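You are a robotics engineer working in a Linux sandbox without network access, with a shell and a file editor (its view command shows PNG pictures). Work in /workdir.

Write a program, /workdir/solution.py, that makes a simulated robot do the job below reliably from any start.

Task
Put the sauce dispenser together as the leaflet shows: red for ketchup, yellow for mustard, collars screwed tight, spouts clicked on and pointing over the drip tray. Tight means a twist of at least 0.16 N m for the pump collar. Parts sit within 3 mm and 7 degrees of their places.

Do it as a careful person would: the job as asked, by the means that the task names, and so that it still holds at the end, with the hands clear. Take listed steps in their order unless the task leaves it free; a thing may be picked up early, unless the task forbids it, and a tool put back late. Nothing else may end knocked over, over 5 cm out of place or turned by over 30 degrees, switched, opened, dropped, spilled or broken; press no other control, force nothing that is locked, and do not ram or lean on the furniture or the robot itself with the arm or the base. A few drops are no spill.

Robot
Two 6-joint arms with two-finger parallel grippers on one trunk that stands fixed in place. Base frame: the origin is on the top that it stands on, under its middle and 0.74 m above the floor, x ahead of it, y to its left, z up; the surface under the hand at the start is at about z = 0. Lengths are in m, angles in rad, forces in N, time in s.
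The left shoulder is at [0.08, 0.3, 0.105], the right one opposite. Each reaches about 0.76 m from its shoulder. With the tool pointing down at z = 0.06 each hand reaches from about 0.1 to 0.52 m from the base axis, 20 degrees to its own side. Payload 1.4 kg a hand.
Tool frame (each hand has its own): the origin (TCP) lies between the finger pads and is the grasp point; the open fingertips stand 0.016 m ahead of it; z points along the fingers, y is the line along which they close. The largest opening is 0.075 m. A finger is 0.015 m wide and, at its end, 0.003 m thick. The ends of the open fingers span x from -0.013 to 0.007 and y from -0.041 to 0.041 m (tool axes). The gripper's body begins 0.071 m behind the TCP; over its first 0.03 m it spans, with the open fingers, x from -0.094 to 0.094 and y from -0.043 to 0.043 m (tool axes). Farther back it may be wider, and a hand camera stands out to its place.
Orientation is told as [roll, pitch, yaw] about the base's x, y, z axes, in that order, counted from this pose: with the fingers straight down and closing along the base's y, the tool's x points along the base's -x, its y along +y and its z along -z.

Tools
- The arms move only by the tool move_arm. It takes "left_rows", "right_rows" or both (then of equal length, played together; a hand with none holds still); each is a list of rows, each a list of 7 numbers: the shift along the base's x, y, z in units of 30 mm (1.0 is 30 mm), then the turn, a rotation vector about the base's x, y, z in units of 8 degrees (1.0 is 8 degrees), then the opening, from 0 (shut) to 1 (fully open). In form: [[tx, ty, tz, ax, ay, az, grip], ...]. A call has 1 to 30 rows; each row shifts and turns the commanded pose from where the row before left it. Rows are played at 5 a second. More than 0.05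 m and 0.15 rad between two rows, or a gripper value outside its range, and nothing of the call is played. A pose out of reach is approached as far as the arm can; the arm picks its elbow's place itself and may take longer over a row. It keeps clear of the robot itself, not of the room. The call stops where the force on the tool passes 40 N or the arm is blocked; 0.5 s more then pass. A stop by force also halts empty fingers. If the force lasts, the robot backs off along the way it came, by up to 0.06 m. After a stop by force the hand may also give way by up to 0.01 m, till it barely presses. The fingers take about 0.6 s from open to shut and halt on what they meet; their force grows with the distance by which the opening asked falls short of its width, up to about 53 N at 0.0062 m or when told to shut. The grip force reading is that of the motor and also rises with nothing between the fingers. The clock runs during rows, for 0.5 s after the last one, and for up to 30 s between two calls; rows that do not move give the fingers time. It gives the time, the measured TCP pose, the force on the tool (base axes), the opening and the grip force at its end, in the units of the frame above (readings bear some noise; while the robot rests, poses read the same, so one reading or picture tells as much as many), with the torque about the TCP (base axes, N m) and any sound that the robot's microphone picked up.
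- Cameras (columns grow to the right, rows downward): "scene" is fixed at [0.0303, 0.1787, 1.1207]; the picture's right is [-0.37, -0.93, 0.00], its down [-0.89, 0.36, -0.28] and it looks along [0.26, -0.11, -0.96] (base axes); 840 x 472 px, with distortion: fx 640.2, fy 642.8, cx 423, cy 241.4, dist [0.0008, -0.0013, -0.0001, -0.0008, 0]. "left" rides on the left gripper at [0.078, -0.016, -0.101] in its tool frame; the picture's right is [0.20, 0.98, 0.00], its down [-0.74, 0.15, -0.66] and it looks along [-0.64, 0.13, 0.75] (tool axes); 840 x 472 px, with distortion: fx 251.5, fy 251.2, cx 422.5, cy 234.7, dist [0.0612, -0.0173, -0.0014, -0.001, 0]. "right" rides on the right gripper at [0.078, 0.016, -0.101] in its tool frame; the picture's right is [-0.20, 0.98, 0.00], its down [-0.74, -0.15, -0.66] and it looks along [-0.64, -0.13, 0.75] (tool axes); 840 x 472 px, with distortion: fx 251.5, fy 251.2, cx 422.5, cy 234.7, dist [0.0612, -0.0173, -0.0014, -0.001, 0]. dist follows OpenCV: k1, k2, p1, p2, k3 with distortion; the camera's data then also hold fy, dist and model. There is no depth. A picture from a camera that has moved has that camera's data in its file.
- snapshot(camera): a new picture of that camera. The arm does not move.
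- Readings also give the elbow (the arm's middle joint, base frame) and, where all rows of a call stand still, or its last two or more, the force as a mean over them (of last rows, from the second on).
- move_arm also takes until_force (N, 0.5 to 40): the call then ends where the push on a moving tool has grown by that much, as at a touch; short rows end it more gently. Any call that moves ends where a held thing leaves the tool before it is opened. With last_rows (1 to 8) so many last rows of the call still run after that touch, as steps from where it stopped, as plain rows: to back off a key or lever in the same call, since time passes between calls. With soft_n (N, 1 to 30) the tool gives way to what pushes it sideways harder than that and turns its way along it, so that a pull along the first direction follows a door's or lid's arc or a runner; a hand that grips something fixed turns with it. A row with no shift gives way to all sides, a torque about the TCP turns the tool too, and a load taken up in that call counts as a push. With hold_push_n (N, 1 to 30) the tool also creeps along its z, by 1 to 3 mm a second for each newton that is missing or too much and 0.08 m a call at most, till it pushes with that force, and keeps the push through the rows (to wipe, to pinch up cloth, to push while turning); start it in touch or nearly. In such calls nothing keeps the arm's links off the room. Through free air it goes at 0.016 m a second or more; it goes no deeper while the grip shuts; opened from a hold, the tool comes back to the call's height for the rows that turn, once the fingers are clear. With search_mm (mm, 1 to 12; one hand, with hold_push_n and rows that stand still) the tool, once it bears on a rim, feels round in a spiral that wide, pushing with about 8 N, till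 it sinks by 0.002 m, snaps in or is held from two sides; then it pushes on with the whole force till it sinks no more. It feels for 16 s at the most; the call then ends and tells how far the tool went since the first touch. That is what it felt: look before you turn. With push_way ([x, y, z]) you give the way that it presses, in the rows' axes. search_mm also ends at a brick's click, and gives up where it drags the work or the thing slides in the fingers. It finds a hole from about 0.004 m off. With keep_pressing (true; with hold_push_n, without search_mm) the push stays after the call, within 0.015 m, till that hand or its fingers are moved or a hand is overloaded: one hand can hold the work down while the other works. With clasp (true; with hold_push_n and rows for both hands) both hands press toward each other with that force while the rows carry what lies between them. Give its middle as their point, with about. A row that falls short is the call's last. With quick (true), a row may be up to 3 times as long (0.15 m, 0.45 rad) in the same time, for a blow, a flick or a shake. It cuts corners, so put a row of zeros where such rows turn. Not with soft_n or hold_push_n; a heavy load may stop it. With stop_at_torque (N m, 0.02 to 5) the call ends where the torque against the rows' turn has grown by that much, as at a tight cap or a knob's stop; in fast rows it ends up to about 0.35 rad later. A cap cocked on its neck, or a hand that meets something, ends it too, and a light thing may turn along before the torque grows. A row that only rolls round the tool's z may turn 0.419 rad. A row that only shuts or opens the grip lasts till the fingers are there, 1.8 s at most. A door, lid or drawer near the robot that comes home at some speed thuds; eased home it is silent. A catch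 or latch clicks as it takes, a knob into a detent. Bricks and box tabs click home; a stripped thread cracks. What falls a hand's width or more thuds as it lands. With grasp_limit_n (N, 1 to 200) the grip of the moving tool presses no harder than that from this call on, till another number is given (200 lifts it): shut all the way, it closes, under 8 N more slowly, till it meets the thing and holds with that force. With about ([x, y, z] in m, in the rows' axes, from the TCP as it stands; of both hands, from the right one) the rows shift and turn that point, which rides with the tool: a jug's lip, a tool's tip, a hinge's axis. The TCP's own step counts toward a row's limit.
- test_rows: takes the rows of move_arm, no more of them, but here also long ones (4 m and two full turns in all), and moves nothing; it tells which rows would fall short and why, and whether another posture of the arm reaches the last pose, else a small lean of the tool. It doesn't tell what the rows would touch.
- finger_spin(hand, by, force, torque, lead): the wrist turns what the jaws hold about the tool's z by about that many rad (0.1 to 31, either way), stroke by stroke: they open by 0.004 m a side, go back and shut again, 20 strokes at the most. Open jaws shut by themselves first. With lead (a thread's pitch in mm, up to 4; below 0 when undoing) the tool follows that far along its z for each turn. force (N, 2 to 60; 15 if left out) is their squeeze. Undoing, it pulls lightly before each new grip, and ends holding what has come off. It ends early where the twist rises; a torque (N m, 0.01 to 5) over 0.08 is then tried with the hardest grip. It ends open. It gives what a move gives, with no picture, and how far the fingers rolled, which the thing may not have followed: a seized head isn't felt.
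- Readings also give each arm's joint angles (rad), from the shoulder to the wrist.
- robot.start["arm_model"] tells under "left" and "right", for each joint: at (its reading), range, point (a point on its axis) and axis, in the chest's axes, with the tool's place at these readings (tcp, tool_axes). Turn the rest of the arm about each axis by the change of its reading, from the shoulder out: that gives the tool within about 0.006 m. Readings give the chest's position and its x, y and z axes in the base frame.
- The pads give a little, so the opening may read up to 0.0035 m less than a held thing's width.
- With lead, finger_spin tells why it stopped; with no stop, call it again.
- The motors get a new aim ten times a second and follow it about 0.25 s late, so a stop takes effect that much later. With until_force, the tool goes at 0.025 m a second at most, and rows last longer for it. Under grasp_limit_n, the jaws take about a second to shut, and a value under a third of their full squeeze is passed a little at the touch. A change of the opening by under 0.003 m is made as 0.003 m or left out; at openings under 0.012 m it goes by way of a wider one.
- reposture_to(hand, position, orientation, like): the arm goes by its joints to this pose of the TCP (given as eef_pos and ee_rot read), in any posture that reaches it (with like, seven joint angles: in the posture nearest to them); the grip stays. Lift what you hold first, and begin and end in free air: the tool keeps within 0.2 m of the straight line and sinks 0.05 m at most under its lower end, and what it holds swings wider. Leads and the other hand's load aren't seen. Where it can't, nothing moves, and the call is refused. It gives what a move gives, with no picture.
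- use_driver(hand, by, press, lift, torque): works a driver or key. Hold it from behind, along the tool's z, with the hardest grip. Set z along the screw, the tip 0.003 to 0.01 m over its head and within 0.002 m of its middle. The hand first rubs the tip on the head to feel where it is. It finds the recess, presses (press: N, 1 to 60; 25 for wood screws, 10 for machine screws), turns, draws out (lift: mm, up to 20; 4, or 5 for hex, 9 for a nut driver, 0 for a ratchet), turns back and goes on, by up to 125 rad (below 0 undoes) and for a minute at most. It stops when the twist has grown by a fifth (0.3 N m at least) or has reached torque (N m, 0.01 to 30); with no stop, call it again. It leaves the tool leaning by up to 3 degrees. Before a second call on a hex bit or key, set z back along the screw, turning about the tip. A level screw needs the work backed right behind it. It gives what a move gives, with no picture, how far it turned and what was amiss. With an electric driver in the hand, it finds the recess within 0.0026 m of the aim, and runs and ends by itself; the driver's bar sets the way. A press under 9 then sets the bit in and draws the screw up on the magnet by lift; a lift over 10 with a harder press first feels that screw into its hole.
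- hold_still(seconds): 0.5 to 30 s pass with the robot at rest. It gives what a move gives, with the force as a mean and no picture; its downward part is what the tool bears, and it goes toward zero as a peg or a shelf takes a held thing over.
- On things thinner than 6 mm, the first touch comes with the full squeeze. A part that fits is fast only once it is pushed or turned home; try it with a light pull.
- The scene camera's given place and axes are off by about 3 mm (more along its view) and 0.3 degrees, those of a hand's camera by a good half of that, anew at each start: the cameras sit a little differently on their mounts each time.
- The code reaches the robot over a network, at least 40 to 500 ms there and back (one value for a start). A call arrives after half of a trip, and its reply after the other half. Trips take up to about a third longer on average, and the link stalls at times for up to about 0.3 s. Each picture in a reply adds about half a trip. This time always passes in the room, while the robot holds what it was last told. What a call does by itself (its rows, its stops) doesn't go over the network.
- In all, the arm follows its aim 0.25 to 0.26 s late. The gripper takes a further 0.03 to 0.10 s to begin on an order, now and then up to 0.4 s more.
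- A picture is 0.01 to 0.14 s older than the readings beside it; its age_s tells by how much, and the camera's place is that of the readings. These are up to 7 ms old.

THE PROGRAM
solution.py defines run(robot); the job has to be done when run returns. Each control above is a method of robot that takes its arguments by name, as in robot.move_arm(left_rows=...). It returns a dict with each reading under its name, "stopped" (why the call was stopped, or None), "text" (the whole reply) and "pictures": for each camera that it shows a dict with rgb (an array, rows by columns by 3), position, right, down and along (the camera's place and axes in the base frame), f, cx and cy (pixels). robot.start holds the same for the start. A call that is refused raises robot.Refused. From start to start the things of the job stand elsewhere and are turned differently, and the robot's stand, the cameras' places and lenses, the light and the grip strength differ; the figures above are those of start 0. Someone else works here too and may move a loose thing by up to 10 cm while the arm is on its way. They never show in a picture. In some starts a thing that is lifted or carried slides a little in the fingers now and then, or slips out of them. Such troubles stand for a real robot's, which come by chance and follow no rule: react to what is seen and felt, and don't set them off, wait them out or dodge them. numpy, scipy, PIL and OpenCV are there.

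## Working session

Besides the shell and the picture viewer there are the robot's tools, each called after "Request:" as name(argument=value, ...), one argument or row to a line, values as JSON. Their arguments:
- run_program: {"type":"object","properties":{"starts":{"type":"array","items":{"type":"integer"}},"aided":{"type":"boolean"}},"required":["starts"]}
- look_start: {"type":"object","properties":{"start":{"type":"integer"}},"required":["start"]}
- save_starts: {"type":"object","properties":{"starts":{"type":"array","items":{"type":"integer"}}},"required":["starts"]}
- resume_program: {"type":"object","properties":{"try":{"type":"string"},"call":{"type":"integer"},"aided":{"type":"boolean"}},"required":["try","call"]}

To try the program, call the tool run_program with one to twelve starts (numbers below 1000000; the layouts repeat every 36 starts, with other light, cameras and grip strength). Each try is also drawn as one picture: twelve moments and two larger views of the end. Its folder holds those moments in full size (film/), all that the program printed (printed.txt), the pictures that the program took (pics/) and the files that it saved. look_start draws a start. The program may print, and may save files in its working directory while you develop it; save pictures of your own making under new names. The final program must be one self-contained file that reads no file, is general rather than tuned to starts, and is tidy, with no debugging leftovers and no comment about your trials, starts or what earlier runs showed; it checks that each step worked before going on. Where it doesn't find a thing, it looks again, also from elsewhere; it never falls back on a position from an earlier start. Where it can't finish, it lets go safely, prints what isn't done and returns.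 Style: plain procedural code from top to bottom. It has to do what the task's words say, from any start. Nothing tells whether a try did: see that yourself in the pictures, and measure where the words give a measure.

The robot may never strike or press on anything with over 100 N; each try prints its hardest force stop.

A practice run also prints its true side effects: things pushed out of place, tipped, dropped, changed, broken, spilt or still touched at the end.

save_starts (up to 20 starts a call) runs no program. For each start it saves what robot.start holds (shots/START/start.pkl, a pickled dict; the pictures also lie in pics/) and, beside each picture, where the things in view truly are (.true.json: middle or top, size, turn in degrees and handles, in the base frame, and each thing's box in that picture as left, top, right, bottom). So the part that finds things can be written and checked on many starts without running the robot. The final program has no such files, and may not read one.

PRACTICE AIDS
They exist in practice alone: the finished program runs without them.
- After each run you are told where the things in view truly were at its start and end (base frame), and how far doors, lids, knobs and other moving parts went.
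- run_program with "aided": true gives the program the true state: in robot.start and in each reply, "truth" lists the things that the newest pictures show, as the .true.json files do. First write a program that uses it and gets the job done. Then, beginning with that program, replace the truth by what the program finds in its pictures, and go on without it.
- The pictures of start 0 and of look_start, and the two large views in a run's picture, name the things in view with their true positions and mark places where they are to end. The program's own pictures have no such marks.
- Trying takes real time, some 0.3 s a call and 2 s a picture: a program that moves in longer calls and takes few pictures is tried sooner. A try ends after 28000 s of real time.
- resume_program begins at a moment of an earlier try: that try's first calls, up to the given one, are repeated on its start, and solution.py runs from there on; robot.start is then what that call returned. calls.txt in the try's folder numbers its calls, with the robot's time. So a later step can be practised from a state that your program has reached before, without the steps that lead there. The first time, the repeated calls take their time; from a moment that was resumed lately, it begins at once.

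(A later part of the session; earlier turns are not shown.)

```bash
cd /workdir; cat src/f_* src/g_*
```

```text
# ---------------------------------------------------------------- keeping clear

CELL, MAP_CORNER, MAP_SIZE = 0.01, np.array([0, -0.9, 0.005]), (100, 180, 36)
VOXELS = np.stack(np.indices(MAP_SIZE), -1) * CELL + MAP_CORNER
SURFACE_BALLS = {kind: np.insert(outline(kind, np.array([1, 0.3, 0.5]))[0][::5], 3, 2 * MM, axis=1) for kind in SHAPES}


def gap_to_things(centres, radii, skip=None):
    """For each ball, the gap to the nearest thing on the table; gaps over 6 cm aren't told apart."""
    radii = np.broadcast_to(radii, centres.shape[:-1])
    cells = np.clip(np.round((centres - MAP_CORNER) / CELL).astype(int), 0, np.subtract(MAP_SIZE, 1))
    gap = S.room[tuple(np.moveaxis(cells, -1, 0))] + norm(centres - MAP_CORNER - cells * CELL, axis=-1) - CELL - radii
    for thing in S.things:
        near = norm(centres - middle_of(thing), axis=-1) < RADIUS[thing.kind] + radii + 0.06
        if thing is not skip and thing.state != "held" and near.any():
            gap[near] = np.minimum(gap[near], distance_to(thing.kind, apply(inv(thing.T), centres[near])) - radii[near])
    return np.minimum(gap, 0.06)


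def gap_between(centres, radii, others, other_radii):
    squares = (centres ** 2).sum(-1)[..., None] - 2 * centres @ np.swapaxes(others, -1, -2) + (others ** 2).sum(-1)[..., None, :]
    return (np.sqrt(np.maximum(squares, 0)) - radii[:, None] - other_radii).min((-1, -2))


def gap_to_arm(hand, q, centres, radii, count=None):
    """The gap between balls and the given arm, or its first so many balls."""
    others, sizes = arm_balls(hand, q, hand_balls(hand, FULL_OPENING))
    return gap_between(centres, radii, others[:count], sizes[:count])


def clearance(hand, q, opening, skip=None, other_arm=False, at_work=False):
    """For each row of joint readings, the least gap between the arm (with what it holds) and all else.

    at_work, what it holds is left out, and the nearness of the table counts for less.
    """
    on_tool, held = hand_balls(hand, opening), S.held[hand]
    on_tool[2 * len(FINGER_BALLS):, 3] += 5 * MM
    if held and not at_work:
        on_tool = np.vstack([on_tool, np.c_[apply(held.in_hand, SURFACE_BALLS[held.kind][:, :3]), SURFACE_BALLS[held.kind][:, 3]]])
    centres, radii = arm_balls(hand, q, on_tool)
    gap = gap_between(centres[:, ARM_BALL_COUNT:], radii[ARM_BALL_COUNT:], centres[:, :6], radii[:6] + 15 * MM)
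    centres, radii = centres[:, 2:], radii[2:]
    gap = np.minimum(gap, gap_between(centres, radii, TRUNK_BALLS[:, :3], TRUNK_BALLS[:, 3] + 8 * MM))
    gap = np.minimum(gap, gap_to_arm(OTHER[hand], S.q[OTHER[hand]], centres, radii + 40 * MM, 2))
    if other_arm:
        gap = np.minimum(gap, gap_to_arm(OTHER[hand], S.q[OTHER[hand]], centres, radii + 25 * MM))
    over_table = (centres[..., 2] - radii + 2 * MM) * (4 if at_work else 1)
    return np.minimum(gap, np.minimum(over_table, gap_to_things(centres, radii, skip)).min(1))


def leg(a, b):
    return np.linspace(a, b, int(abs((b - a) * [1.5, 1.5, 1, 0.7, 0.6, 0.4]).max() / 0.04) + 2)


TUCKED = np.array([0, -0.75, 1.75, 1.2, 0, 0])
JOINT_LIFTS = np.pad([[0, 0], [-0.15, 0], [-0.2, 0.15], [-0.35, 0], [-0.45, 0.35], [-0.6, 0], [0, -0.3], [-0.2, -0.4], [-0.8, 0.4],
                      [-1, 0.3], [-1.3, 0.6]], ((0, 0), (1, 3)))
TOOL_LIFTS = shift(*np.array([[0, 0, 30], [0, 0, 60], [0, 0, 95], [0, 0, 130], [-50, 0, 20], [-50, 0, 70],
                              [30, 0, 120], [-30, 0, 120], [0, 30, 120], [0, -30, 120]]).T * MM)


def ways_out(hand, q):
    """Joint readings that may lie in freer air than q."""
    lifted = joints_for(hand, TOOL_LIFTS @ tool_at(hand, q))
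    return np.clip(np.vstack([q + JOINT_LIFTS, lifted[joint_room(lifted) > 0], np.r_[q[0], TUCKED[1:]]]),
                   np.minimum(JOINT_LOW + 0.05, q), np.maximum(JOINT_HIGH - 0.05, q))


def drop_risk(hand, q):
    """A part is best carried low, and well within reach."""
    place = tool_at(hand, q)[:, :3, 3] - base_of(hand)
    return 5 * place[:, 2] + 10 * np.maximum(norm(place[:, :2], axis=1) - 0.45, 0)


def find_path(hand, goal):
    """Joint readings that lead to the goal through free air, or None."""
    start = S.q[hand]
    ends = np.array([start, goal])
    places, gaps = tool_at(hand, ends)[:, :3, 3], clearance(hand, ends, S.opening[hand], other_arm=True)
    gaps[1] = max(gaps[1], -4 * MM)
    outs, ins = ways_out(hand, start), ways_out(hand, goal)
    costs = norm(outs - start, axis=1)[:, None] + norm(outs[:, None] - ins, axis=2) + norm(ins - goal, axis=1)
    if S.held[hand]:
        costs += drop_risk(hand, outs)[:, None] + drop_risk(hand, ins)
    pairs = [(outs[k // len(ins)], ins[k % len(ins)]) for k in np.argsort(costs, axis=None)]
    for margin in (30 * MM, 15 * MM, 6 * MM, 2 * MM):
        checked = {}

        def free(a, b):
            key = a.tobytes() + b.tobytes()
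            if key not in checked:
                path = leg(a, b)
                away = norm(tool_at(hand, path)[:, None, :3, 3] - places, axis=2)
                needed = np.minimum(margin, (gaps - 3 * MM + away * margin / 0.12).min(1))
                checked[key] = (clearance(hand, path, S.opening[hand], other_arm=True) >= needed).all()
            return checked[key]

        for a, b in pairs:
            if free(start, a) and free(b, goal) and free(a, b):
                return [a, b, goal]
    return None


def travel(hand, goal):
    """Takes the arm to the given joint readings, round what is in the way; gently if it carries something."""
    resync(hand)
    corners_of_path = find_path(hand, goal) if joint_room(goal) > -0.03 else None
    if corners_of_path is None:
        return False
    path, before = [], S.q[hand]
    for q in corners_of_path:
        if norm(q - before) > 1e-6:
            count = len(leg(before, q)) // 2 + 2 if S.held[hand] else 2
            path += [before + (q - before) * share for share in (*np.linspace(0.06, 0.94, count), 1)]
            before = q
    arrived = not path or follow(hand, path)
    S.synced[hand] = False  # the command drifts in long, fast moves
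    return arrived


SWINGS = (0.9, 0.5, 1.3, 0, -0.4)


def tucked(hand, swing):
    return TUCKED + [swing * SIDE[hand], 0, 0, 0, 0, 0]


def park(hand, swings=SWINGS):
    """Folds the arm up, out of the other one's and the scene camera's way."""
    for swing in swings:
        goal = tucked(hand, swing)
        if abs(S.q[hand] - goal).max() < 0.1:
            return True
        if clearance(hand, goal[None], S.opening[hand], other_arm=True)[0] > 30 * MM and travel(hand, goal):
            return True
    return False


def make_way(hand, *tools):
    """Parks the other arm where it leaves this one room for the given tool poses."""
    other, balls = OTHER[hand], arm_balls(hand, joints_for(hand, np.array(tools)), hand_balls(hand, FULL_OPENING))
    park(other, sorted(SWINGS + (1.7,), key=lambda swing: -min(gap_to_arm(other, tucked(other, swing), *balls).min(), 70 * MM)))


# ---------------------------------------------------------------- finding things

WANTED = [("dispenser", None), ("tray", None), ("plunger", "red"), ("plunger", "yellow"), ("spout", "red"), ("spout", "yellow"),
          ("rest", None)] + [(kind, None) for kind in ("collar", "barrel", "ball", "spring") for _ in range(2)]
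TONES = {"dispenser": "plain", "tray": "dark", "collar": "dark", "barrel": "light", "rest": "light", "spring": "plain", "ball": "plain"}
HEADINGS = {"dispenser": np.arange(0, 360, 30), "spout": np.arange(0, 360, 8), "tray": np.arange(0, 180, 12), "rest": np.arange(0, 180, 20)}
GRID_STEP, REST_TOP = 4 * MM, 14 * MM
DISPENSER_TOP = HULLS["dispenser"][0][HULLS["dispenser"][0][:, 2] > 89 * MM]
SEARCH_GRID = np.stack(np.meshgrid(np.arange(-0.16, 0.92, GRID_STEP), np.arange(-0.85, 0.85, GRID_STEP), [0], indexing="ij"), -1)[:, :, 0]
IN_REACH = np.minimum(*[norm(SEARCH_GRID - base_of(hand), axis=2) for hand in SIDE]) < 0.85
WORK_AREA = SEARCH_GRID[70:190:4, 90:340:4].reshape(-1, 3)


def ramp(values, low, high):
    return np.clip((values - low) / (high - low), 0, 1)


def tones(view):
    """For each tone, how much each pixel has it, as against the blue of the table."""
    if view.tones is None:
        red, green, blue = np.moveaxis(np.log(view.image + 6), -1, 0)
        measures = np.array([red - blue, red - green, green - blue, (red + green + blue) / 3])
        pixels = project(view, WORK_AREA)
        pixels = pixels[~at_pixels(view.robot, pixels, True) & ~in_the_way(view, WORK_AREA, None)]
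        samples = np.array([at_pixels(m, pixels) for m in measures]) if len(pixels) > 30 else measures[:, ~view.robot]
        table = np.median(samples[:, samples[0] <= np.median(samples[0])], axis=1)
        warmth, redness, yellowness, brightness = measures - table[:, None, None]
        red, yellow = ramp(redness, 0.5, 0.8), ramp(yellowness, 0.55, 0.95)
        grey = 1 - np.maximum(red, yellow)
        dark = grey * ramp(-brightness, 0.2, 0.6) * ramp(warmth, 0.05, 0.2)
        other = np.maximum(ramp(warmth, 0.08, 0.28), ramp(-brightness, 0.6, 1.0))
        view.tones = {"red": red * (1 - yellow), "yellow": yellow, "other": other, "plain": grey * other, "dark": dark,
                      "light": grey * other * ramp(brightness, -0.5, 0.1)}
        view.tones = {name: tone.astype(np.float16) for name, tone in view.tones.items()}
    return view.tones


def silhouettes(view, kind, T):
    """The pixels of the corners of each convex piece of a part."""
    if kind == "ball":
        centre = apply(T, MIDDLE[kind])
        return [project(view, centre + mirrored_horizon(view.T[:3, 3] - centre) * MIDDLE[kind][2])]
    hulls = [points[depth_in(view, points) > 4 * MM] for points in (apply(T, hull) for hull in HULLS[kind])]
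    return [project(view, points) for points in hulls if len(points)]


def off_white(view, rest):
    """The pixels of the ball rest's top without its holes, and how much each pixel differs from that top's white."""
    top, holes = np.zeros((2, *view.robot.shape), np.uint8)
    paint(top, project(view, apply(rest.T, CORNERS * [0.049, 0.019, 0] + [0, 0, REST_TOP])))
    for x in (-25 * MM, 25 * MM):
        paint(holes, project(view, apply(rest.T, CIRCLE * 7 * MM + [x, 0, REST_TOP])))
    top, brightness = top > holes, np.log(view.image.mean(2) + 6)
    return top, np.where(top, ramp(np.median(brightness[top]) - brightness, 0.08, 0.3), 1) if top.any() else 1


def mask_known(views, sought=None):
    """Marks as free the pixels that show neither the robot nor a known thing.

    For a ball, the top of its rest is like the table; for a tray that was lost, the dispenser's ledge is.
    """
    for view in views:
        mask, unlike = view.robot.astype(np.uint8), None
        for thing in sorted(S.things, key=lambda thing: thing.kind != "rest"):
            if thing is not sought and depth_in(view, middle_of(thing)) > 15 * MM - RADIUS[thing.kind]:
                for k, pixels in enumerate(silhouettes(view, thing.kind, thing.T)):
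                    if not (k == 1 and thing is S.dispenser and sought and sought.kind == "tray" and sought.may_lie):
                        paint(mask, pixels)
                if thing.kind == "rest" and sought and sought.kind == "ball":
                    top, unlike = off_white(view, thing)
                    mask[top & ~view.robot] = 0
        view.free = cv2.dilate(mask, np.ones((3, 3))) == 0
        view.tone, view.other = (tones(view)[name] for name in ((sought.colour or TONES[sought.kind]) if sought else "other", "other"))
        if unlike is not None:
            view.tone, view.other = np.float16(view.tone * unlike), np.float16(view.other * unlike)


def likeness(view, thing, T):
    """How well the thing's silhouette at T, in its tone, stands out from the table; and how much of it is in sight."""
    if depth_in(view, apply(T, POINTS[thing.kind])).min() < 15 * MM:
        return 0.0, 0.0
    pieces = silhouettes(view, thing.kind, T)
    pixels = np.vstack(pieces)
    rim = int(np.clip(4 * MM * view.f[0] / norm(T[:3, 3] - view.T[:3, 3]), 2, 6))
    low, high = pixels.min(0).astype(int) - rim - 2, pixels.max(0).astype(int) + rim + 3
    (x0, y0), (x1, y1) = np.maximum(low, 0), np.minimum(high, view.free.shape[::-1])
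    if min(x1 - x0, y1 - y0) < 3 or (high - low).max() > 1200:
        return 0.0, 0.0
    mask = np.zeros((high - low)[::-1], np.uint8)
    for piece in pieces:
        paint(mask, piece - low)
    window, inner = np.s_[y0:y1, x0:x1], np.s_[y0 - low[1]:y1 - low[1], x0 - low[0]:x1 - low[0]]
    if thing.kind == "dispenser":  # its sides may mirror the table, so its top counts for more
        paint(mask, project(view, apply(T, DISPENSER_TOP)) - low, 4)
    inside = mask[inner] * view.free[window]
    around = ((cv2.dilate(mask, np.ones((2 * rim + 1,) * 2)) > 0) & (mask == 0))[inner] & view.free[window]
    if min(inside.sum(), around.sum()) < 12:
        return 0.0, 0.0
    tone, other = np.float32(view.tone[window]), np.float32(view.other[window])
    return np.average(tone, weights=inside) - (0.6 * tone[around] + 0.4 * other[around]).mean(), inside.sum() / mask.sum()


def evidence(views, thing, T):
    """The likeness over all pictures, and how much of the thing they show in all."""
    scores, shares = np.array([likeness(view, thing, T) for view in views]).T
    return scores @ shares / (shares.sum() + 0.25), shares.sum()


def climb(views, thing, T):
    """Shifts and turns the pose on the table till the silhouette fits best."""
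    best = evidence(views, thing, T)[0]
    for size in np.array([16, 8, 4, 2, 1]) * MM:
        for _ in range(8 if size < RADIUS[thing.kind] / 2 else 0):
            steps, frame = np.array([-size, size]), shift(*apply(T, MIDDLE[thing.kind])) @ turn("z", heading(T))
            moves = [*shift(x=steps), *shift(y=steps)]
            if thing.kind in HEADINGS or lying(T):
                moves += [*turn("z", steps / RADIUS[thing.kind])]
            trials = frame @ np.array(moves) @ inv(frame) @ T
            merits = [evidence(views, thing, trial)[0] for trial in trials]
            if max(merits) <= best:
                break
            best, T = max(merits), trials[np.argmax(merits)]
    return T


def from_above(views, layers_of, height):
    """The layers of all pictures, laid on the search grid at that height and averaged; and last, where any picture shows it."""
    sums = 0
    for view in views:
        layers = np.dstack([*layers_of(view), np.ones_like(view.free)])
        pixels = project(view, SEARCH_GRID + [0, 0, height]).astype(np.float32)
        sums = sums + cv2.remap(np.float32(layers * view.free[..., None]), pixels, None, cv2.INTER_LINEAR)
    return np.moveaxis(sums / np.maximum(sums[..., -1:], 1), -1, 0)


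def peaks_of(response, size):
    peaks = (response == cv2.dilate(response, np.ones((2 * int(size) + 3,) * 2))) & (response > 0.08) & IN_REACH
    return SEARCH_GRID[peaks][np.argsort(-response[peaks])]


def ruled_out(thing, place):
    """Whether a close look has shown that no such thing is there."""
    return any(kind == thing.kind and norm((place - ghost)[:2]) < 0.025 for kind, ghost in S.ghosts)


def blobs(views, thing):
    """Places on the table where patches of the thing's tone and about its size show."""
    height = 0.09 if thing.kind == "dispenser" else MIDDLE[thing.kind][2]
    tone, other, seen = from_above(views, lambda view: (view.tone, view.tone if thing.colour else view.other), height)
    width = np.ptp(POINTS[thing.kind][:, :2], axis=0).min() / GRID_STEP
    too_wide = cv2.morphologyEx(np.where(seen < 0.9, 1, other), cv2.MORPH_OPEN, np.ones((int(0.75 * width) * 2 + 5,) * 2))
    size = 0.3 * width
    places = peaks_of(cv2.GaussianBlur(tone * (1 - too_wide), (0, 0), size) - 0.7 * cv2.GaussianBlur(other, (0, 0), 2.5 * size), size)
    return [place for place in places if not ruled_out(thing, place)][:10]


def necks(views):
    """Places where a dark hole in a light top shows, at the height of the dispenser's necks."""
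    dark, light, seen = from_above(views, lambda view: (tones(view)["dark"], tones(view)["light"]), PARTS["barrel"].entry)
    filled = cv2.morphologyEx(cv2.blur(light + 0.4 * (1 - seen), (3, 3)), cv2.MORPH_CLOSE, np.ones((13, 13)))
    return peaks_of(cv2.GaussianBlur(dark * filled, (0, 0), 3) - 0.5 * cv2.GaussianBlur(dark, (0, 0), 9), 5)[:4]


def fit_resting(view, thing, expected, lift=0.01):
    """Fits a thing that rests on a level top to the picture's edges, drawn toward the expected pose. Gives the share confirmed."""
    doubt = [3.5, 3.5, lift, 0.01, 0.01, 5 if thing.kind in HEADINGS or lying(thing.T) else 0.01]
    frame = shift(*apply(expected, MIDDLE[thing.kind]))
    start, thing.T = difference(thing.T @ inv(expected) @ frame, frame), expected
    motion, match = refine(view, [thing], frame, doubt, start, (5, 3, 2, 2) if view.camera == "scene" else (8, 5, 3, 2, 2))
    thing.T = motion @ expected
    return match


def likely_poses(views, thing):
    """Poses on the table, or for a ball on its rest, in which the thing looks more or less like the pictures; the best first."""
    series = [turn("z", HEADINGS.get(thing.kind, np.zeros(1)) * DEG)]
    if thing.may_lie and thing.kind in LYING:
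        series.append(turn("z", np.arange(0, 360, 15) * DEG) @ LYING[thing.kind])
    if thing.may_lie and thing.kind == "collar":
        series.append(UPTURNED_COLLAR[None])
    series = [shift(*place) @ poses for place in blobs(views, thing) for poses in series]
    if thing.kind == "ball":
        series += [rest.T @ shift(np.arange(-48, 49, 6) * MM, y * MM, REST_TOP) for rest in loose("rest") for y in range(-18, 19, 6)]
    if thing.kind == "tray" and thing.may_lie:
        series += [S.dispenser.T @ PLACES["front"] @ shift(z=z * MM)[None] for z in (4, 11)]
    if not thing.may_lie:
        series.append(thing.T[None])
    if thing is S.dispenser:
        series += [shift(*neck) @ spins(10) @ inv(PLACES[place]) for neck in necks(views) for place in LABELS]
    starts = []
    for poses in series:
        merits = np.array([evidence(views, thing, T)[0] for T in poses])
        peaks = (merits >= np.roll(merits, 1)) & (merits >= np.roll(merits, -1)) | (thing is S.dispenser and len(poses) < 20)
        starts += [(merit, T) for merit, T in zip(merits[peaks], poses[peaks]) if merit > 0.1]
    return [T for _, T in sorted(starts, key=lambda start: -start[0])]


def sightings(views, thing):
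    """Poses at which the pictures may show the thing, each with its merit."""
    for rank, start in enumerate(likely_poses(views, thing)[:14 if thing is S.dispenser else 10 if thing.may_lie else 5]):
        thing.T, match = climb(views, thing, start), 0.6
        if thing.kind not in SHINY:
            view = max(views, key=lambda view: detail(view, thing))
            match = fit_resting(view, thing, thing.T)
            if thing is S.dispenser and rank < 5 and match < 0.7:
                match = fit_near(view, thing, thing.T, thing.T, [8, 8, 0.01, 0.01, 0.01, 5], 0.7)
        score = evidence(views, thing, thing.T)[0]
        D.cands.append((thing.kind, thing.colour, score, match, thing.T))  #DEV
        least_score, least_match = {"ball": (0.5, 0), "spring": (0.35, 0), "dispenser": (0.2, 0.55)}.get(thing.kind, (0.27, 0.4))
        apart = all(distance_to(other.kind, apply(inv(other.T), middle_of(thing))) > 3 * MM for other in S.things)
        if score > least_score and match > least_match and (apart or thing is S.dispenser):
            yield score + match, thing.T


def find_nozzle(view, spout):
    """Turns a spout about its cap if the picture has its nozzle clearly elsewhere. Gives the share of the nozzle that shows."""
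    if spout.kind != "spout":
        return 0.0
    mask = view.robot.astype(np.uint8)
    for kind, T in [("spout", spout.T)] + [(t.kind, t.T) for t in S.things if t.kind == "plunger" and t.colour == spout.colour]:
        for pixels in silhouettes(view, kind, T)[:2 if kind == "spout" else None]:
            paint(mask, pixels)
    angles = np.arange(-180, 180) * DEG
    points = apply(spout.T @ turn("z", angles), NOZZLE)
    aside = np.cross(np.gradient(points, axis=1), points - view.T[:3, 3])
    aside *= 8 * MM / norm(aside, axis=2, keepdims=True)
    middle, *sides = (at_pixels(tones(view)[spout.colour], project(view, points + k * aside)) for k in (0, -1, 1))
    in_sight = at_pixels(mask == 0, project(view, points), False) & ~in_the_way(view, points.reshape(-1, 3), spout).reshape(middle.shape)
    shows = (middle - np.maximum(*sides)) * in_sight
    merit = ndimage.gaussian_filter1d((shows - 0.4 * in_sight).mean(1), 1.5)
    best = np.argmax(merit - 0.03 * abs(angles) + (angles == 0) * (0.08 + 0.12 * (merit > 0.05)))
    D.nozzle = merit[180], merit.max(), angles[merit.argmax()] / DEG  #DEV
    spout.T = spout.T @ turn("z", angles[best])
    return shows[best].mean()


def detail(view, thing):
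    """How well a picture shows the thing: the share in sight, weighed by its size there."""
    return likeness(view, thing, thing.T)[1] ** 2 * view.f[0] / norm(view.T[:3, 3] - thing.T[:3, 3])


def lose(thing, may_lie=True):
    S.things = [other for other in S.things if other is not thing]
    S.missing = [other for other in S.missing if other is not thing] + [thing]
    thing.state, thing.may_lie, thing.sought = "loose", may_lie, False


def loose(kind=None):
    return [thing for thing in S.things if thing.state == "loose" and kind in (None, thing.kind)]


def on_dispenser(thing):
    place = apply(inv(S.dispenser.T), middle_of(thing))
    return thing is not S.dispenser and (abs(place[:2]) < POINTS["dispenser"].max(0)[:2]).all()


def forget_moved(views):
    """Forgets loose things that the pictures contradict."""
    for thing in loose():
        mask_known(views, thing)
        score, seen = evidence(views, thing, thing.T)
        if seen > 0.6 and score < 0.1 and lowest(thing) < 3.5 * MM and not on_dispenser(thing):
            log("  lost", thing.kind, thing.colour, round(score, 2), round(seen, 2), thing.T[:2, 3])  #DEV
            lose(thing)


def look_for(views, thing):
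    """Puts a missing thing on the map if the pictures show it."""
    mask_known(views, thing)
    before, found = thing.T, list(sightings(views, thing))
    thing.T = max(found, key=lambda sighting: sighting[0])[1] if found else before
    if found:
        S.missing = [other for other in S.missing if other is not thing]
        S.things.append(thing)
        clear_room(thing)
        D.found(thing, found)  #DEV


def largest_first(things):
    return sorted(things, key=lambda thing: WANTED.index((thing.kind, thing.colour)))


def update_map(views):
    """Looks in the pictures for all that has moved or is missing."""
    forget_moved(views)
    for thing in largest_first(S.missing):
        look_for(views, thing)
    for thing in [thing for thing in S.things if thing.state == "fitted"]:
        before, thing.T = thing.T, S.dispenser.T @ thing.seat
        if thing.kind == "tray" and displacement(thing, before) > 20 * MM:  # a jolt may have thrown it out
            lose(thing)


def map_room(views):
    """Maps what else stands on the table: all that no picture sees the table through."""
    hidden, seen = VOXELS[..., 0] > 0.08, np.zeros(MAP_SIZE, bool)
    mask_known(views)
    for view in views:
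        table = cv2.erode((view.other < 0.4).astype(np.uint8), np.ones((3, 3)))
        shows = at_pixels(view.free * (1 + table), project(view, VOXELS[hidden]))
        seen[hidden] |= shows == 1
        hidden[hidden] = shows < 2
    set_room(ndimage.binary_opening(np.logical_and.accumulate(hidden & seen, axis=2), np.ones((3, 3, 3))))


def set_room(filled):
    S.room = ndimage.distance_transform_edt(~filled) * CELL if filled.any() else np.ones(MAP_SIZE)


def clear_room(thing):
    """Takes a thing that has now been found off the map of unknown things."""
    filled = S.room == 0
    own = distance_to(thing.kind, apply(inv(thing.T), VOXELS[filled])) < 25 * MM
    if own.any():
        filled[filled] = ~own
        set_room(ndimage.binary_opening(filled, np.ones((3, 3, 3))))
```

```bash
cd /workdir; cat src/h_* src/i_*
```

```text
# ---------------------------------------------------------------- calibrating the arms

def landmarks():
    return [t for t in S.things if t.state == "loose" and t.kind not in ("spring", "ball")]


def tool_error(hand, q, calibration):
    return true_links(hand, q, calibration)[-1][:3, 3] - links(hand, q)[-1][:3, 3]


def guess_wrist(hand, views):
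    """Tries the wrist's joint offsets on a grid, for those that lay the map best over the pictures' edges."""
    scorers = [(view, *edge_scorer(view, landmarks())) for view in views]

    def calibration_for(offsets):
        calibration = np.r_[0, 0, 0, offsets, np.zeros(9)]
        calibration[6:9] = -tool_error(hand, S.home[hand], calibration)
        return calibration

    def merit(calibration):
        total = 0
        for view, points, rate in scorers:
            view.T = camera_at(hand, view.q, calibration)
            total += rate(project(view, points))
        return total

    best = np.zeros(3)
    for steps in (np.arange(-7.5, 7.6, 1.5), np.arange(-1, 1.1, 0.5)):
        grid = best + np.array(np.meshgrid(steps, steps, steps)).reshape(3, -1).T * DEG
        best = max(grid, key=lambda offsets: merit(calibration_for(offsets)) - norm(offsets))
    return calibration_for(best)


def adjust_all(views, reaches):
    """Fits the arms, the scene camera and the things' places to all pictures together.

    Gives for each picture the share of the expected edges that it confirms.
    """
    things = landmarks()
    first = {"left": 0, "right": 15, "scene": 30, "things": 36, "views": 36 + 3 * len(things)}
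    doubt = np.r_[ARM_DOUBT, ARM_DOUBT, [4 * MM] * 3, [0.3 * DEG] * 3, [10 * MM, 10 * MM, 5 * DEG] * len(things),
                  ([0.5 * MM] * 3 + [0.15 * DEG] * 3) * len(views)]
    belief = np.diag(doubt ** -2.0)
    for hand in SIDE:  # at the start, the tool is about where it is read
        J = np.zeros((3, len(doubt)))
        J[:, first[hand]:first[hand] + 15] = np.array([tool_error(hand, S.home[hand], e) - tool_error(hand, S.home[hand], 0 * e)
                                                       for e in np.eye(15) * 1e-5]).T / 1e-5
        belief += J.T @ J / (4 * MM) ** 2
    x = np.zeros(len(doubt))
    x[:36] = np.r_[S.calibration["left"], S.calibration["right"], S.scene_error]
    before = [thing.T for thing in things]

    def camera(k, x):
        view, at = views[k], first[views[k].camera]
        if view.camera == "scene":
            return nudged(view.given, x[at:at + 6])
        return nudged(camera_at(view.camera, view.q, x[at:at + 15]), x[first["views"] + 6 * k:][:6])

    for reach in reaches:
        blocks, matches = [], []
        for k, view in enumerate(views):
            view.T = camera(k, x)
            columns = np.r_[first[view.camera] + np.arange(6 if view.camera == "scene" else 15), first["views"] + 6 * k + np.arange(6)]
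            moves = np.array([difference(camera(k, x + 1e-5 * (np.arange(len(x)) == c)), view.T) for c in columns]).T / 1e-5
            within = min(reach, 3) if view.camera == "scene" else reach
            found = [(n, edge_terms(view, thing, thing.T[:3, 3], within)) for n, thing in enumerate(things)]
            found = [(n, terms) for n, terms in found if terms]
            for n, terms in found:
                lever = things[n].T[:3, 3] - view.T[:3, 3]
                J = -terms.J @ np.vstack([moves[:3] + np.cross(moves[3:].T, lever).T, moves[3:]])
                blocks.append((terms, within, np.c_[J, terms.J[:, [0, 1, 5]]], np.r_[columns, first["things"] + 3 * n + np.arange(3)]))
            matches.append(confirmed([terms for _, terms in found]))
        step = np.zeros(len(x))
        for _ in range(4):
            H, g = belief.copy(), -belief @ x
            for terms, within, J, columns in blocks:
                weighted = J.T * robust(terms, terms.offsets - J @ step[columns], within) * 0.3
                H[np.ix_(columns, columns)] += weighted @ J
                g[columns] += weighted @ terms.offsets
            step = np.linalg.solve(H, g)
        x += step
        for n, thing in enumerate(things):
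            dx, dy, spin = x[first["things"] + 3 * n:][:3]
            thing.T = nudged(before[n], np.array([dx, dy, 0, 0, 0, spin]))
    S.calibration, S.scene_error = {"left": x[:15], "right": x[15:30]}, x[30:36]
    return matches


def lookout(hand, swing, out, height, tilt, roll=0):
    """Joint readings, one or none, that hold the hand in free air at that place, tilted outward by that much or a little more."""
    T = shift(*base_of(hand)) @ turn("z", swing) @ shift(out, 0, height) @ turn("y", -(tilt + np.arange(0, 25, 5)) * DEG)
    q = joints_for(hand, T @ DOWN @ turn("z", -roll * SIDE[hand] * DEG))
    q = q[joint_room(q) > 0.06][:1]
    return list(q[clearance(hand, q, FULL_OPENING) > 30 * MM]) if len(q) else []


def lookouts(hand, target):
    """Joint readings from which the hand's camera sees the target from above, in varied postures."""
    toward = target[:2] - base_of(hand)[:2]
    near = np.clip(norm(toward) - 0.16, 0.14, 0.4)
    for swing, out, *rest in ((0, 0, 0.25, 20, 0), (0.45, 0.08, 0.22, 25, -55), (-0.45, 0.08, 0.22, 25, 55), (0.15, 0.12, 0.22, 30, -10),
                              (-0.3, -0.05, 0.2, 10, 10), (0.5, 0, 0.2, 15, 0), (0, -0.08, 0.3, 30, 30), (0.2, -0.1, 0.26, 20, -30)):
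        yield from lookout(hand, np.arctan2(toward[1], toward[0]) + swing * SIDE[hand], max(near + out, 0.14), *rest)


def panorama(hand):
    """Joint readings from which the hand's camera sees the whole table, from high up near the arm's base."""
    for swing in (0.95, 0.1, -0.75):
        yield from lookout(hand, swing * SIDE[hand], 0.17, 0.28, 35)


def pictures_from(hand, stations, count):
    views, S.slack[hand] = [], np.eye(4)
    for q in stations:
        if len(views) < count and travel(hand, q):
            views.append(look(hand))
    return views


def calibrate(views, stations):
    """Adds each hand's pictures from its stations to the views, and calibrates both arms on them all."""
    for hand in SIDE:
        views += pictures_from(hand, stations(hand), 5)
        park(hand)
        S.calibration[hand] = guess_wrist(hand, [view for view in views if view.camera == hand])
    matches = adjust_all(views, (10, 7, 5, 3, 2, 2))
    log("calibration", np.round(matches, 2))  #DEV
    log("  ", {h: (np.round(c[:6] / DEG, 2), np.round(c[6:12] / MM, 1)) for h, c in S.calibration.items()})  #DEV


# ---------------------------------------------------------------- choosing grasps

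TILTS = np.arange(-57, 91, 3) * DEG
BACK_OFF, LIFT = 45 * MM, 35 * MM


def spins(step, first=0, end=360):
    return turn("z", np.arange(first, end, step) * DEG)


def grips(places, tilts=TILTS, pad=(1, 0, 8)):
    """Tool poses with the pad on each place (a frame on the part, closing along its y), at each tilt."""
    tools = turn("y", -tilts) @ DOWN @ shift(*np.multiply(pad, -MM))
    return (np.reshape(places, (-1, 1, 4, 4)) @ tools).reshape(-1, 4, 4)


def part(kind, width, holds, alike, seat, entry, release, capture, force=200, slop=(1.5, 0.7, 1.5, 0.5, 2, 0.01), room=30):
    """How a part is handled.

    holds: tool poses in its frame. alike: the turns that leave it as it is.
    seat, entry, release: the height of its foot when it is home, where it meets its place, and where it is let go.
    capture: how far off it may be and still go in. slop: how it may shift and turn in the grip.
    room: by how much the fingers open beyond its width, unless the place is cramped.
    """
    others = hand_balls("left", width * MM)[2 * len(FINGER_BALLS):]
    holds = holds[(distance_to(kind, apply(holds, others[:, :3])) - others[:, 3]).min(1) > 0]
    return kind, SimpleNamespace(width=width * MM, wide=min((width + room) * MM, FULL_OPENING), narrow=(width + 12) * MM,
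                                 holds=holds, alike=alike, seat=seat * MM, entry=entry * MM, release=release * MM,
                                 capture=capture * MM, force=force, slop=slop)


ROUND = spins(6)
TRAY_HOLDS = grips([shift(0, -23 * MM, 19 * MM) @ spin @ shift(x * MM) for spin in spins(180) for x in (-30, -45, -60, -75)]
                   + [shift(93 * MM, 0, 19 * MM) @ spin for spin in spins(180, 90)], TILTS[TILTS > -16 * DEG])
SPOUT_HOLDS = grips(shift(z=14 * MM) @ np.r_[spins(10, 50, 131), spins(10, 250, 291)], TILTS[TILTS > -37 * DEG])
SPOUT_HOLDS = SPOUT_HOLDS[distance_to("spout", apply(SPOUT_HOLDS, hand_balls("left", 36 * MM)[:, :3])).min(1) > 1.5 * MM]
COLLAR_HOLDS = np.r_[grips(shift(z=34 * MM)), grips(shift(z=9 * MM), np.r_[120:151:3, -150:-119:3] * DEG)]  # the latter turn it over
BALL_TURNS = (ROUND[:, None] @ shift(z=9.5 * MM) @ turn("y", -TILTS[TILTS > -37 * DEG]) @ shift(z=-9.5 * MM)).reshape(-1, 4, 4)
PARTS = dict([
    part("tray", 2, TRAY_HOLDS, spins(180), 4, 13, 5, 2.5, slop=(1.5, 0.7, 1.5, 2, 2, 0.7), room=20),
    part("barrel", 36, grips(shift(z=93 * MM)), ROUND, 29, 104, 31, 2.4),
    part("ball", 19, grips(shift(z=9.5 * MM), np.zeros(1), (1, 0, 9.5)), BALL_TURNS, 33.5, 128, 132.5, 4, force=25, room=22),
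    part("spring", 26, grips(shift(z=32 * MM)), ROUND, 55, 126, 108, 1.1, slop=(2, 1, 2, 1, 1, 0.01)),
    part("plunger", 13, grips(shift(z=68 * MM)), ROUND, 95, 126, 97, 2.4),
    part("collar", 47.4, COLLAR_HOLDS, ROUND, 92, 139, 102, 2.2),
    part("spout", 34, SPOUT_HOLDS, spins(360), 163, 175, 164, 1.5, slop=(1.5, 0.7, 1.5, 0.5, 2, 2)),
])
BARREL_MOUTH = 110 * MM  # the height of the collar's foot where its bore meets the barrel
ROD_TOP = PARTS["spout"].entry


def approach_height(kind):
    """Where a part's foot comes to before it goes down to its place; a collar has to clear the rod."""
    return (ROD_TOP if kind == "collar" else PARTS[kind].entry) + 16 * MM


def strain(hand, tools, opening, skip):
    """How awkward each tool pose is; infinite where the hand can't go."""
    q = joints_for(hand, tools)
    room, cost = joint_room(q), np.full(len(tools), np.inf)
    can = room > 0.035
    if can.any():
        gap = clearance(hand, q[can], opening, skip, at_work=True)
        reach = norm(tools[can, :2, 3] - base_of(hand)[:2], axis=1)
        awkward = 0.03 / room[can] + 0.006 / (np.maximum(gap, 0) + 0.003) + 0.3 * q[can, 4] ** 2 + 0.05 * q[can, 5] ** 2 + reach ** 2
        blind = gap_to_things(apply(tools[can], np.linspace(0.3, 0.9, 8)[:, None] * S.mount[hand][:3, 3]), 0, skip).min(1) < 0
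        cost[can] = np.where(gap > -4 * MM, awkward + 4 * ramp(-gap, 0, 4 * MM) + 4 * blind, np.inf)
    return cost


def stand_offs(hand, tools, opening, skip):
    """For each tool pose, where the hand best waits before closing in (back along its fingers, or above), and the strain there."""
    back, above = tools @ shift(z=-BACK_OFF), shift(z=BACK_OFF) @ tools
    costs = strain(hand, back, opening, skip), strain(hand, above, opening, skip) + 0.5
    return np.where((costs[0] <= costs[1])[:, None, None], back, above), np.minimum(*costs)


def stand_off(hand, tool, skip=None):
    return stand_offs(hand, tool[None], S.opening[hand], skip)[0][0]


def ways_to_hold(hand, thing, T, rise, holds):
    """For each hold of the thing at pose T: the cost of its best version, and that tool pose.

    The hand must also be able to back off, and to lift the thing by rise.
    """
    how = PARTS[thing.kind]
    tools = (T @ how.alike[:, None] @ holds).reshape(-1, 4, 4)
    cost = 0.5 * np.arccos(-tools[:, 2, 2].clip(-1, 1)) ** 2
    for failed in S.failed:
        cost += (failed.hand == hand) * (np.minimum(*[norm(tools - T, axis=(1, 2)) for T in (failed.take, failed.put)]) < 0.45)

    def strain_with(opening):
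        total = strain(hand, tools, opening, thing)
        can = np.isfinite(total)
        total[can] += strain(hand, shift(z=rise) @ tools[can], how.width, thing) + stand_offs(hand, tools[can], opening, thing)[1]
        return total / 2

    wide = strain_with(how.wide)
    cost = (cost + (wide if wide.min() < 3 else np.minimum(wide, strain_with(how.narrow) + 2))).reshape(len(how.alike), -1)
    best = cost.argmin(0), np.arange(cost.shape[1])
    off_centre = norm(holds[:, :2, 3], axis=1) ** 2 * 100 * (thing.kind == "tray")
    return cost[best] + off_centre, tools.reshape(*cost.shape, 4, 4)[best]


def opening_at(hand, thing, tool):
    how = PARTS[thing.kind]
    wide, narrow = (strain(hand, tool[None], opening, thing)[0] for opening in (how.wide, how.narrow))
    return how.narrow if wide > narrow + 2 else how.wide


def options(thing, T, rise=LIFT):
    return {hand: ways_to_hold(hand, thing, T, rise, PARTS[thing.kind].holds) for hand in SIDE}


def easiest(ways):
    return min(ways[hand][0].min() for hand in SIDE)


def options_at_place(thing, goal):
    """options() for fitting the thing. The tray goes in by a steep hold on its long wall, with its front dipped."""
    ways = options(thing, goal, approach_height(thing.kind) - PARTS[thing.kind].release)
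    for hand, (cost, tools) in ways.items() if thing.kind == "tray" else []:
        edge = goal @ shift(y=POINTS["tray"][:, 1].min())
        dipped = shift(z=5 * MM) @ edge @ turn("x", 10 * DEG) @ inv(edge) @ tools
        cost += np.minimum(strain(hand, dipped, 0, thing) / 2, 4) + np.where(abs(TRAY_HOLDS[:, 1, 1]) > 0.5, 0, np.inf)
        cost += 6 * ramp(np.arccos(-tools[:, 2, 2].clip(-1, 1)), 30 * DEG, 60 * DEG)
    return ways


def cheapest(thing, take, put, goal):
    """The best plan for one hand to take the thing and put it at the goal, from the options for each."""
    hand = min(SIDE, key=lambda hand: (take[hand][0] + put[hand][0]).min())
    costs = take[hand][0] + put[hand][0]
    k = costs.argmin()
    return SimpleNamespace(thing=thing, hand=hand, cost=costs[k], take=take[hand][1][k], put=put[hand][1][k], goal=goal)


def free_spots(thing):
    """Poses in which the thing can be set down well clear of all else, the handiest first."""
    places = np.array([[x, y, 0] for x in np.arange(0.16, 0.53, 0.04) for y in np.arange(-0.52, 0.53, 0.04)])
    gap = gap_to_things(places + [0, 0, 0.015], np.ptp(POINTS[thing.kind][:, :2], axis=0).min() / 2, thing)
    reach = np.array([norm(places - base_of(hand), axis=1) for hand in SIDE])
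    merit = 4 * gap - np.maximum(reach.max(0), 0.36) - 3 * np.maximum(0.22 - reach.min(0), 0)
    chosen = []
    for place in places[np.argsort(-merit)][np.sort(-merit) < 1]:
        if len(chosen) < 14 and all(norm(place - other) > 0.07 for other in chosen):
            poses = spins(45, 0, {"spout": 360, "tray": 180}.get(thing.kind, 1))
            poses = shift(*place) @ (np.r_[poses, spins(60) @ LYING[thing.kind]] if thing.kind in LYING and lying(thing.T) else poses)
            poses = poses[gap_to_things(apply(poses, SURFACE_BALLS[thing.kind][:, :3]), 0, thing).min(1) > 25 * MM]
            chosen += [place] * bool(len(poses))
            yield from poses


def plan_detour(thing, take, put):
    """The best move to a spot on the table from which a hand can bring the thing to its place. Its cost counts both moves."""
    plans = []
    for spot in free_spots(thing):
        there = options(thing, spot)
        plans.append(cheapest(thing, take, there, spot))
        plans[-1].cost += 1 + min(cheapest(thing, there, put, None).cost, 20 + easiest(there))
    return plans


def plan_clearing(thing):
    """Moves that set aside a part which keeps the hands from the thing."""
    plans, everything = [], S.things
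    for other in loose():
        if other.kind in PARTS and 0 < norm(middle_of(other) - middle_of(thing)) < 0.28:
            S.things = [t for t in everything if t is not other]
            freed = easiest(options(thing, thing.T))
            S.things = everything
            if freed < easiest(options(thing, thing.T)) - 2:
                take = options(other, other.T)
                for spot in free_spots(other):
                    if norm(spot[:3, 3] - thing.T[:3, 3]) > 0.25:
                        plans.append(cheapest(other, take, options(other, spot), spot))
                        plans[-1].cost += 3 + freed
    return plans


def plan_toward(things, goal):
    """The best plan to bring one of the things to the goal, or on its way there."""
    ways = [(thing, options(thing, thing.T), options_at_place(thing, goal)) for thing in things]
    plans = [cheapest(*way, goal) for way in ways]
    if min(plan.cost for plan in plans) > 6:
        plans += [plan for way in ways if np.isfinite(easiest(way[1])) for plan in plan_detour(*way)]
        plans += [plan for thing, take, _ in ways if easiest(take) > 4 for plan in plan_clearing(thing)]
    plan = min(plans, key=lambda plan: plan.cost)
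    plan.direct = plan.goal is goal
    return plan


def plan_move(things, place):
    """plan_toward() the place. If no hand can put a spout on straight, it goes on turned aside, to be aimed later."""
    kind, plans = things[0].kind, []
    for aside in (0, -15, 15, -30, 30, -50, 50) if kind == "spout" else (0,):
        if all(plan.cost > 15 for plan in plans):
            plans.append(plan_toward(things, S.dispenser.T @ PLACES[place] @ shift(z=PARTS[kind].release) @ turn("z", aside * DEG)))
            plans[-1].aside = turn("z", aside * DEG)
    return min(plans, key=lambda plan: plan.cost)
```

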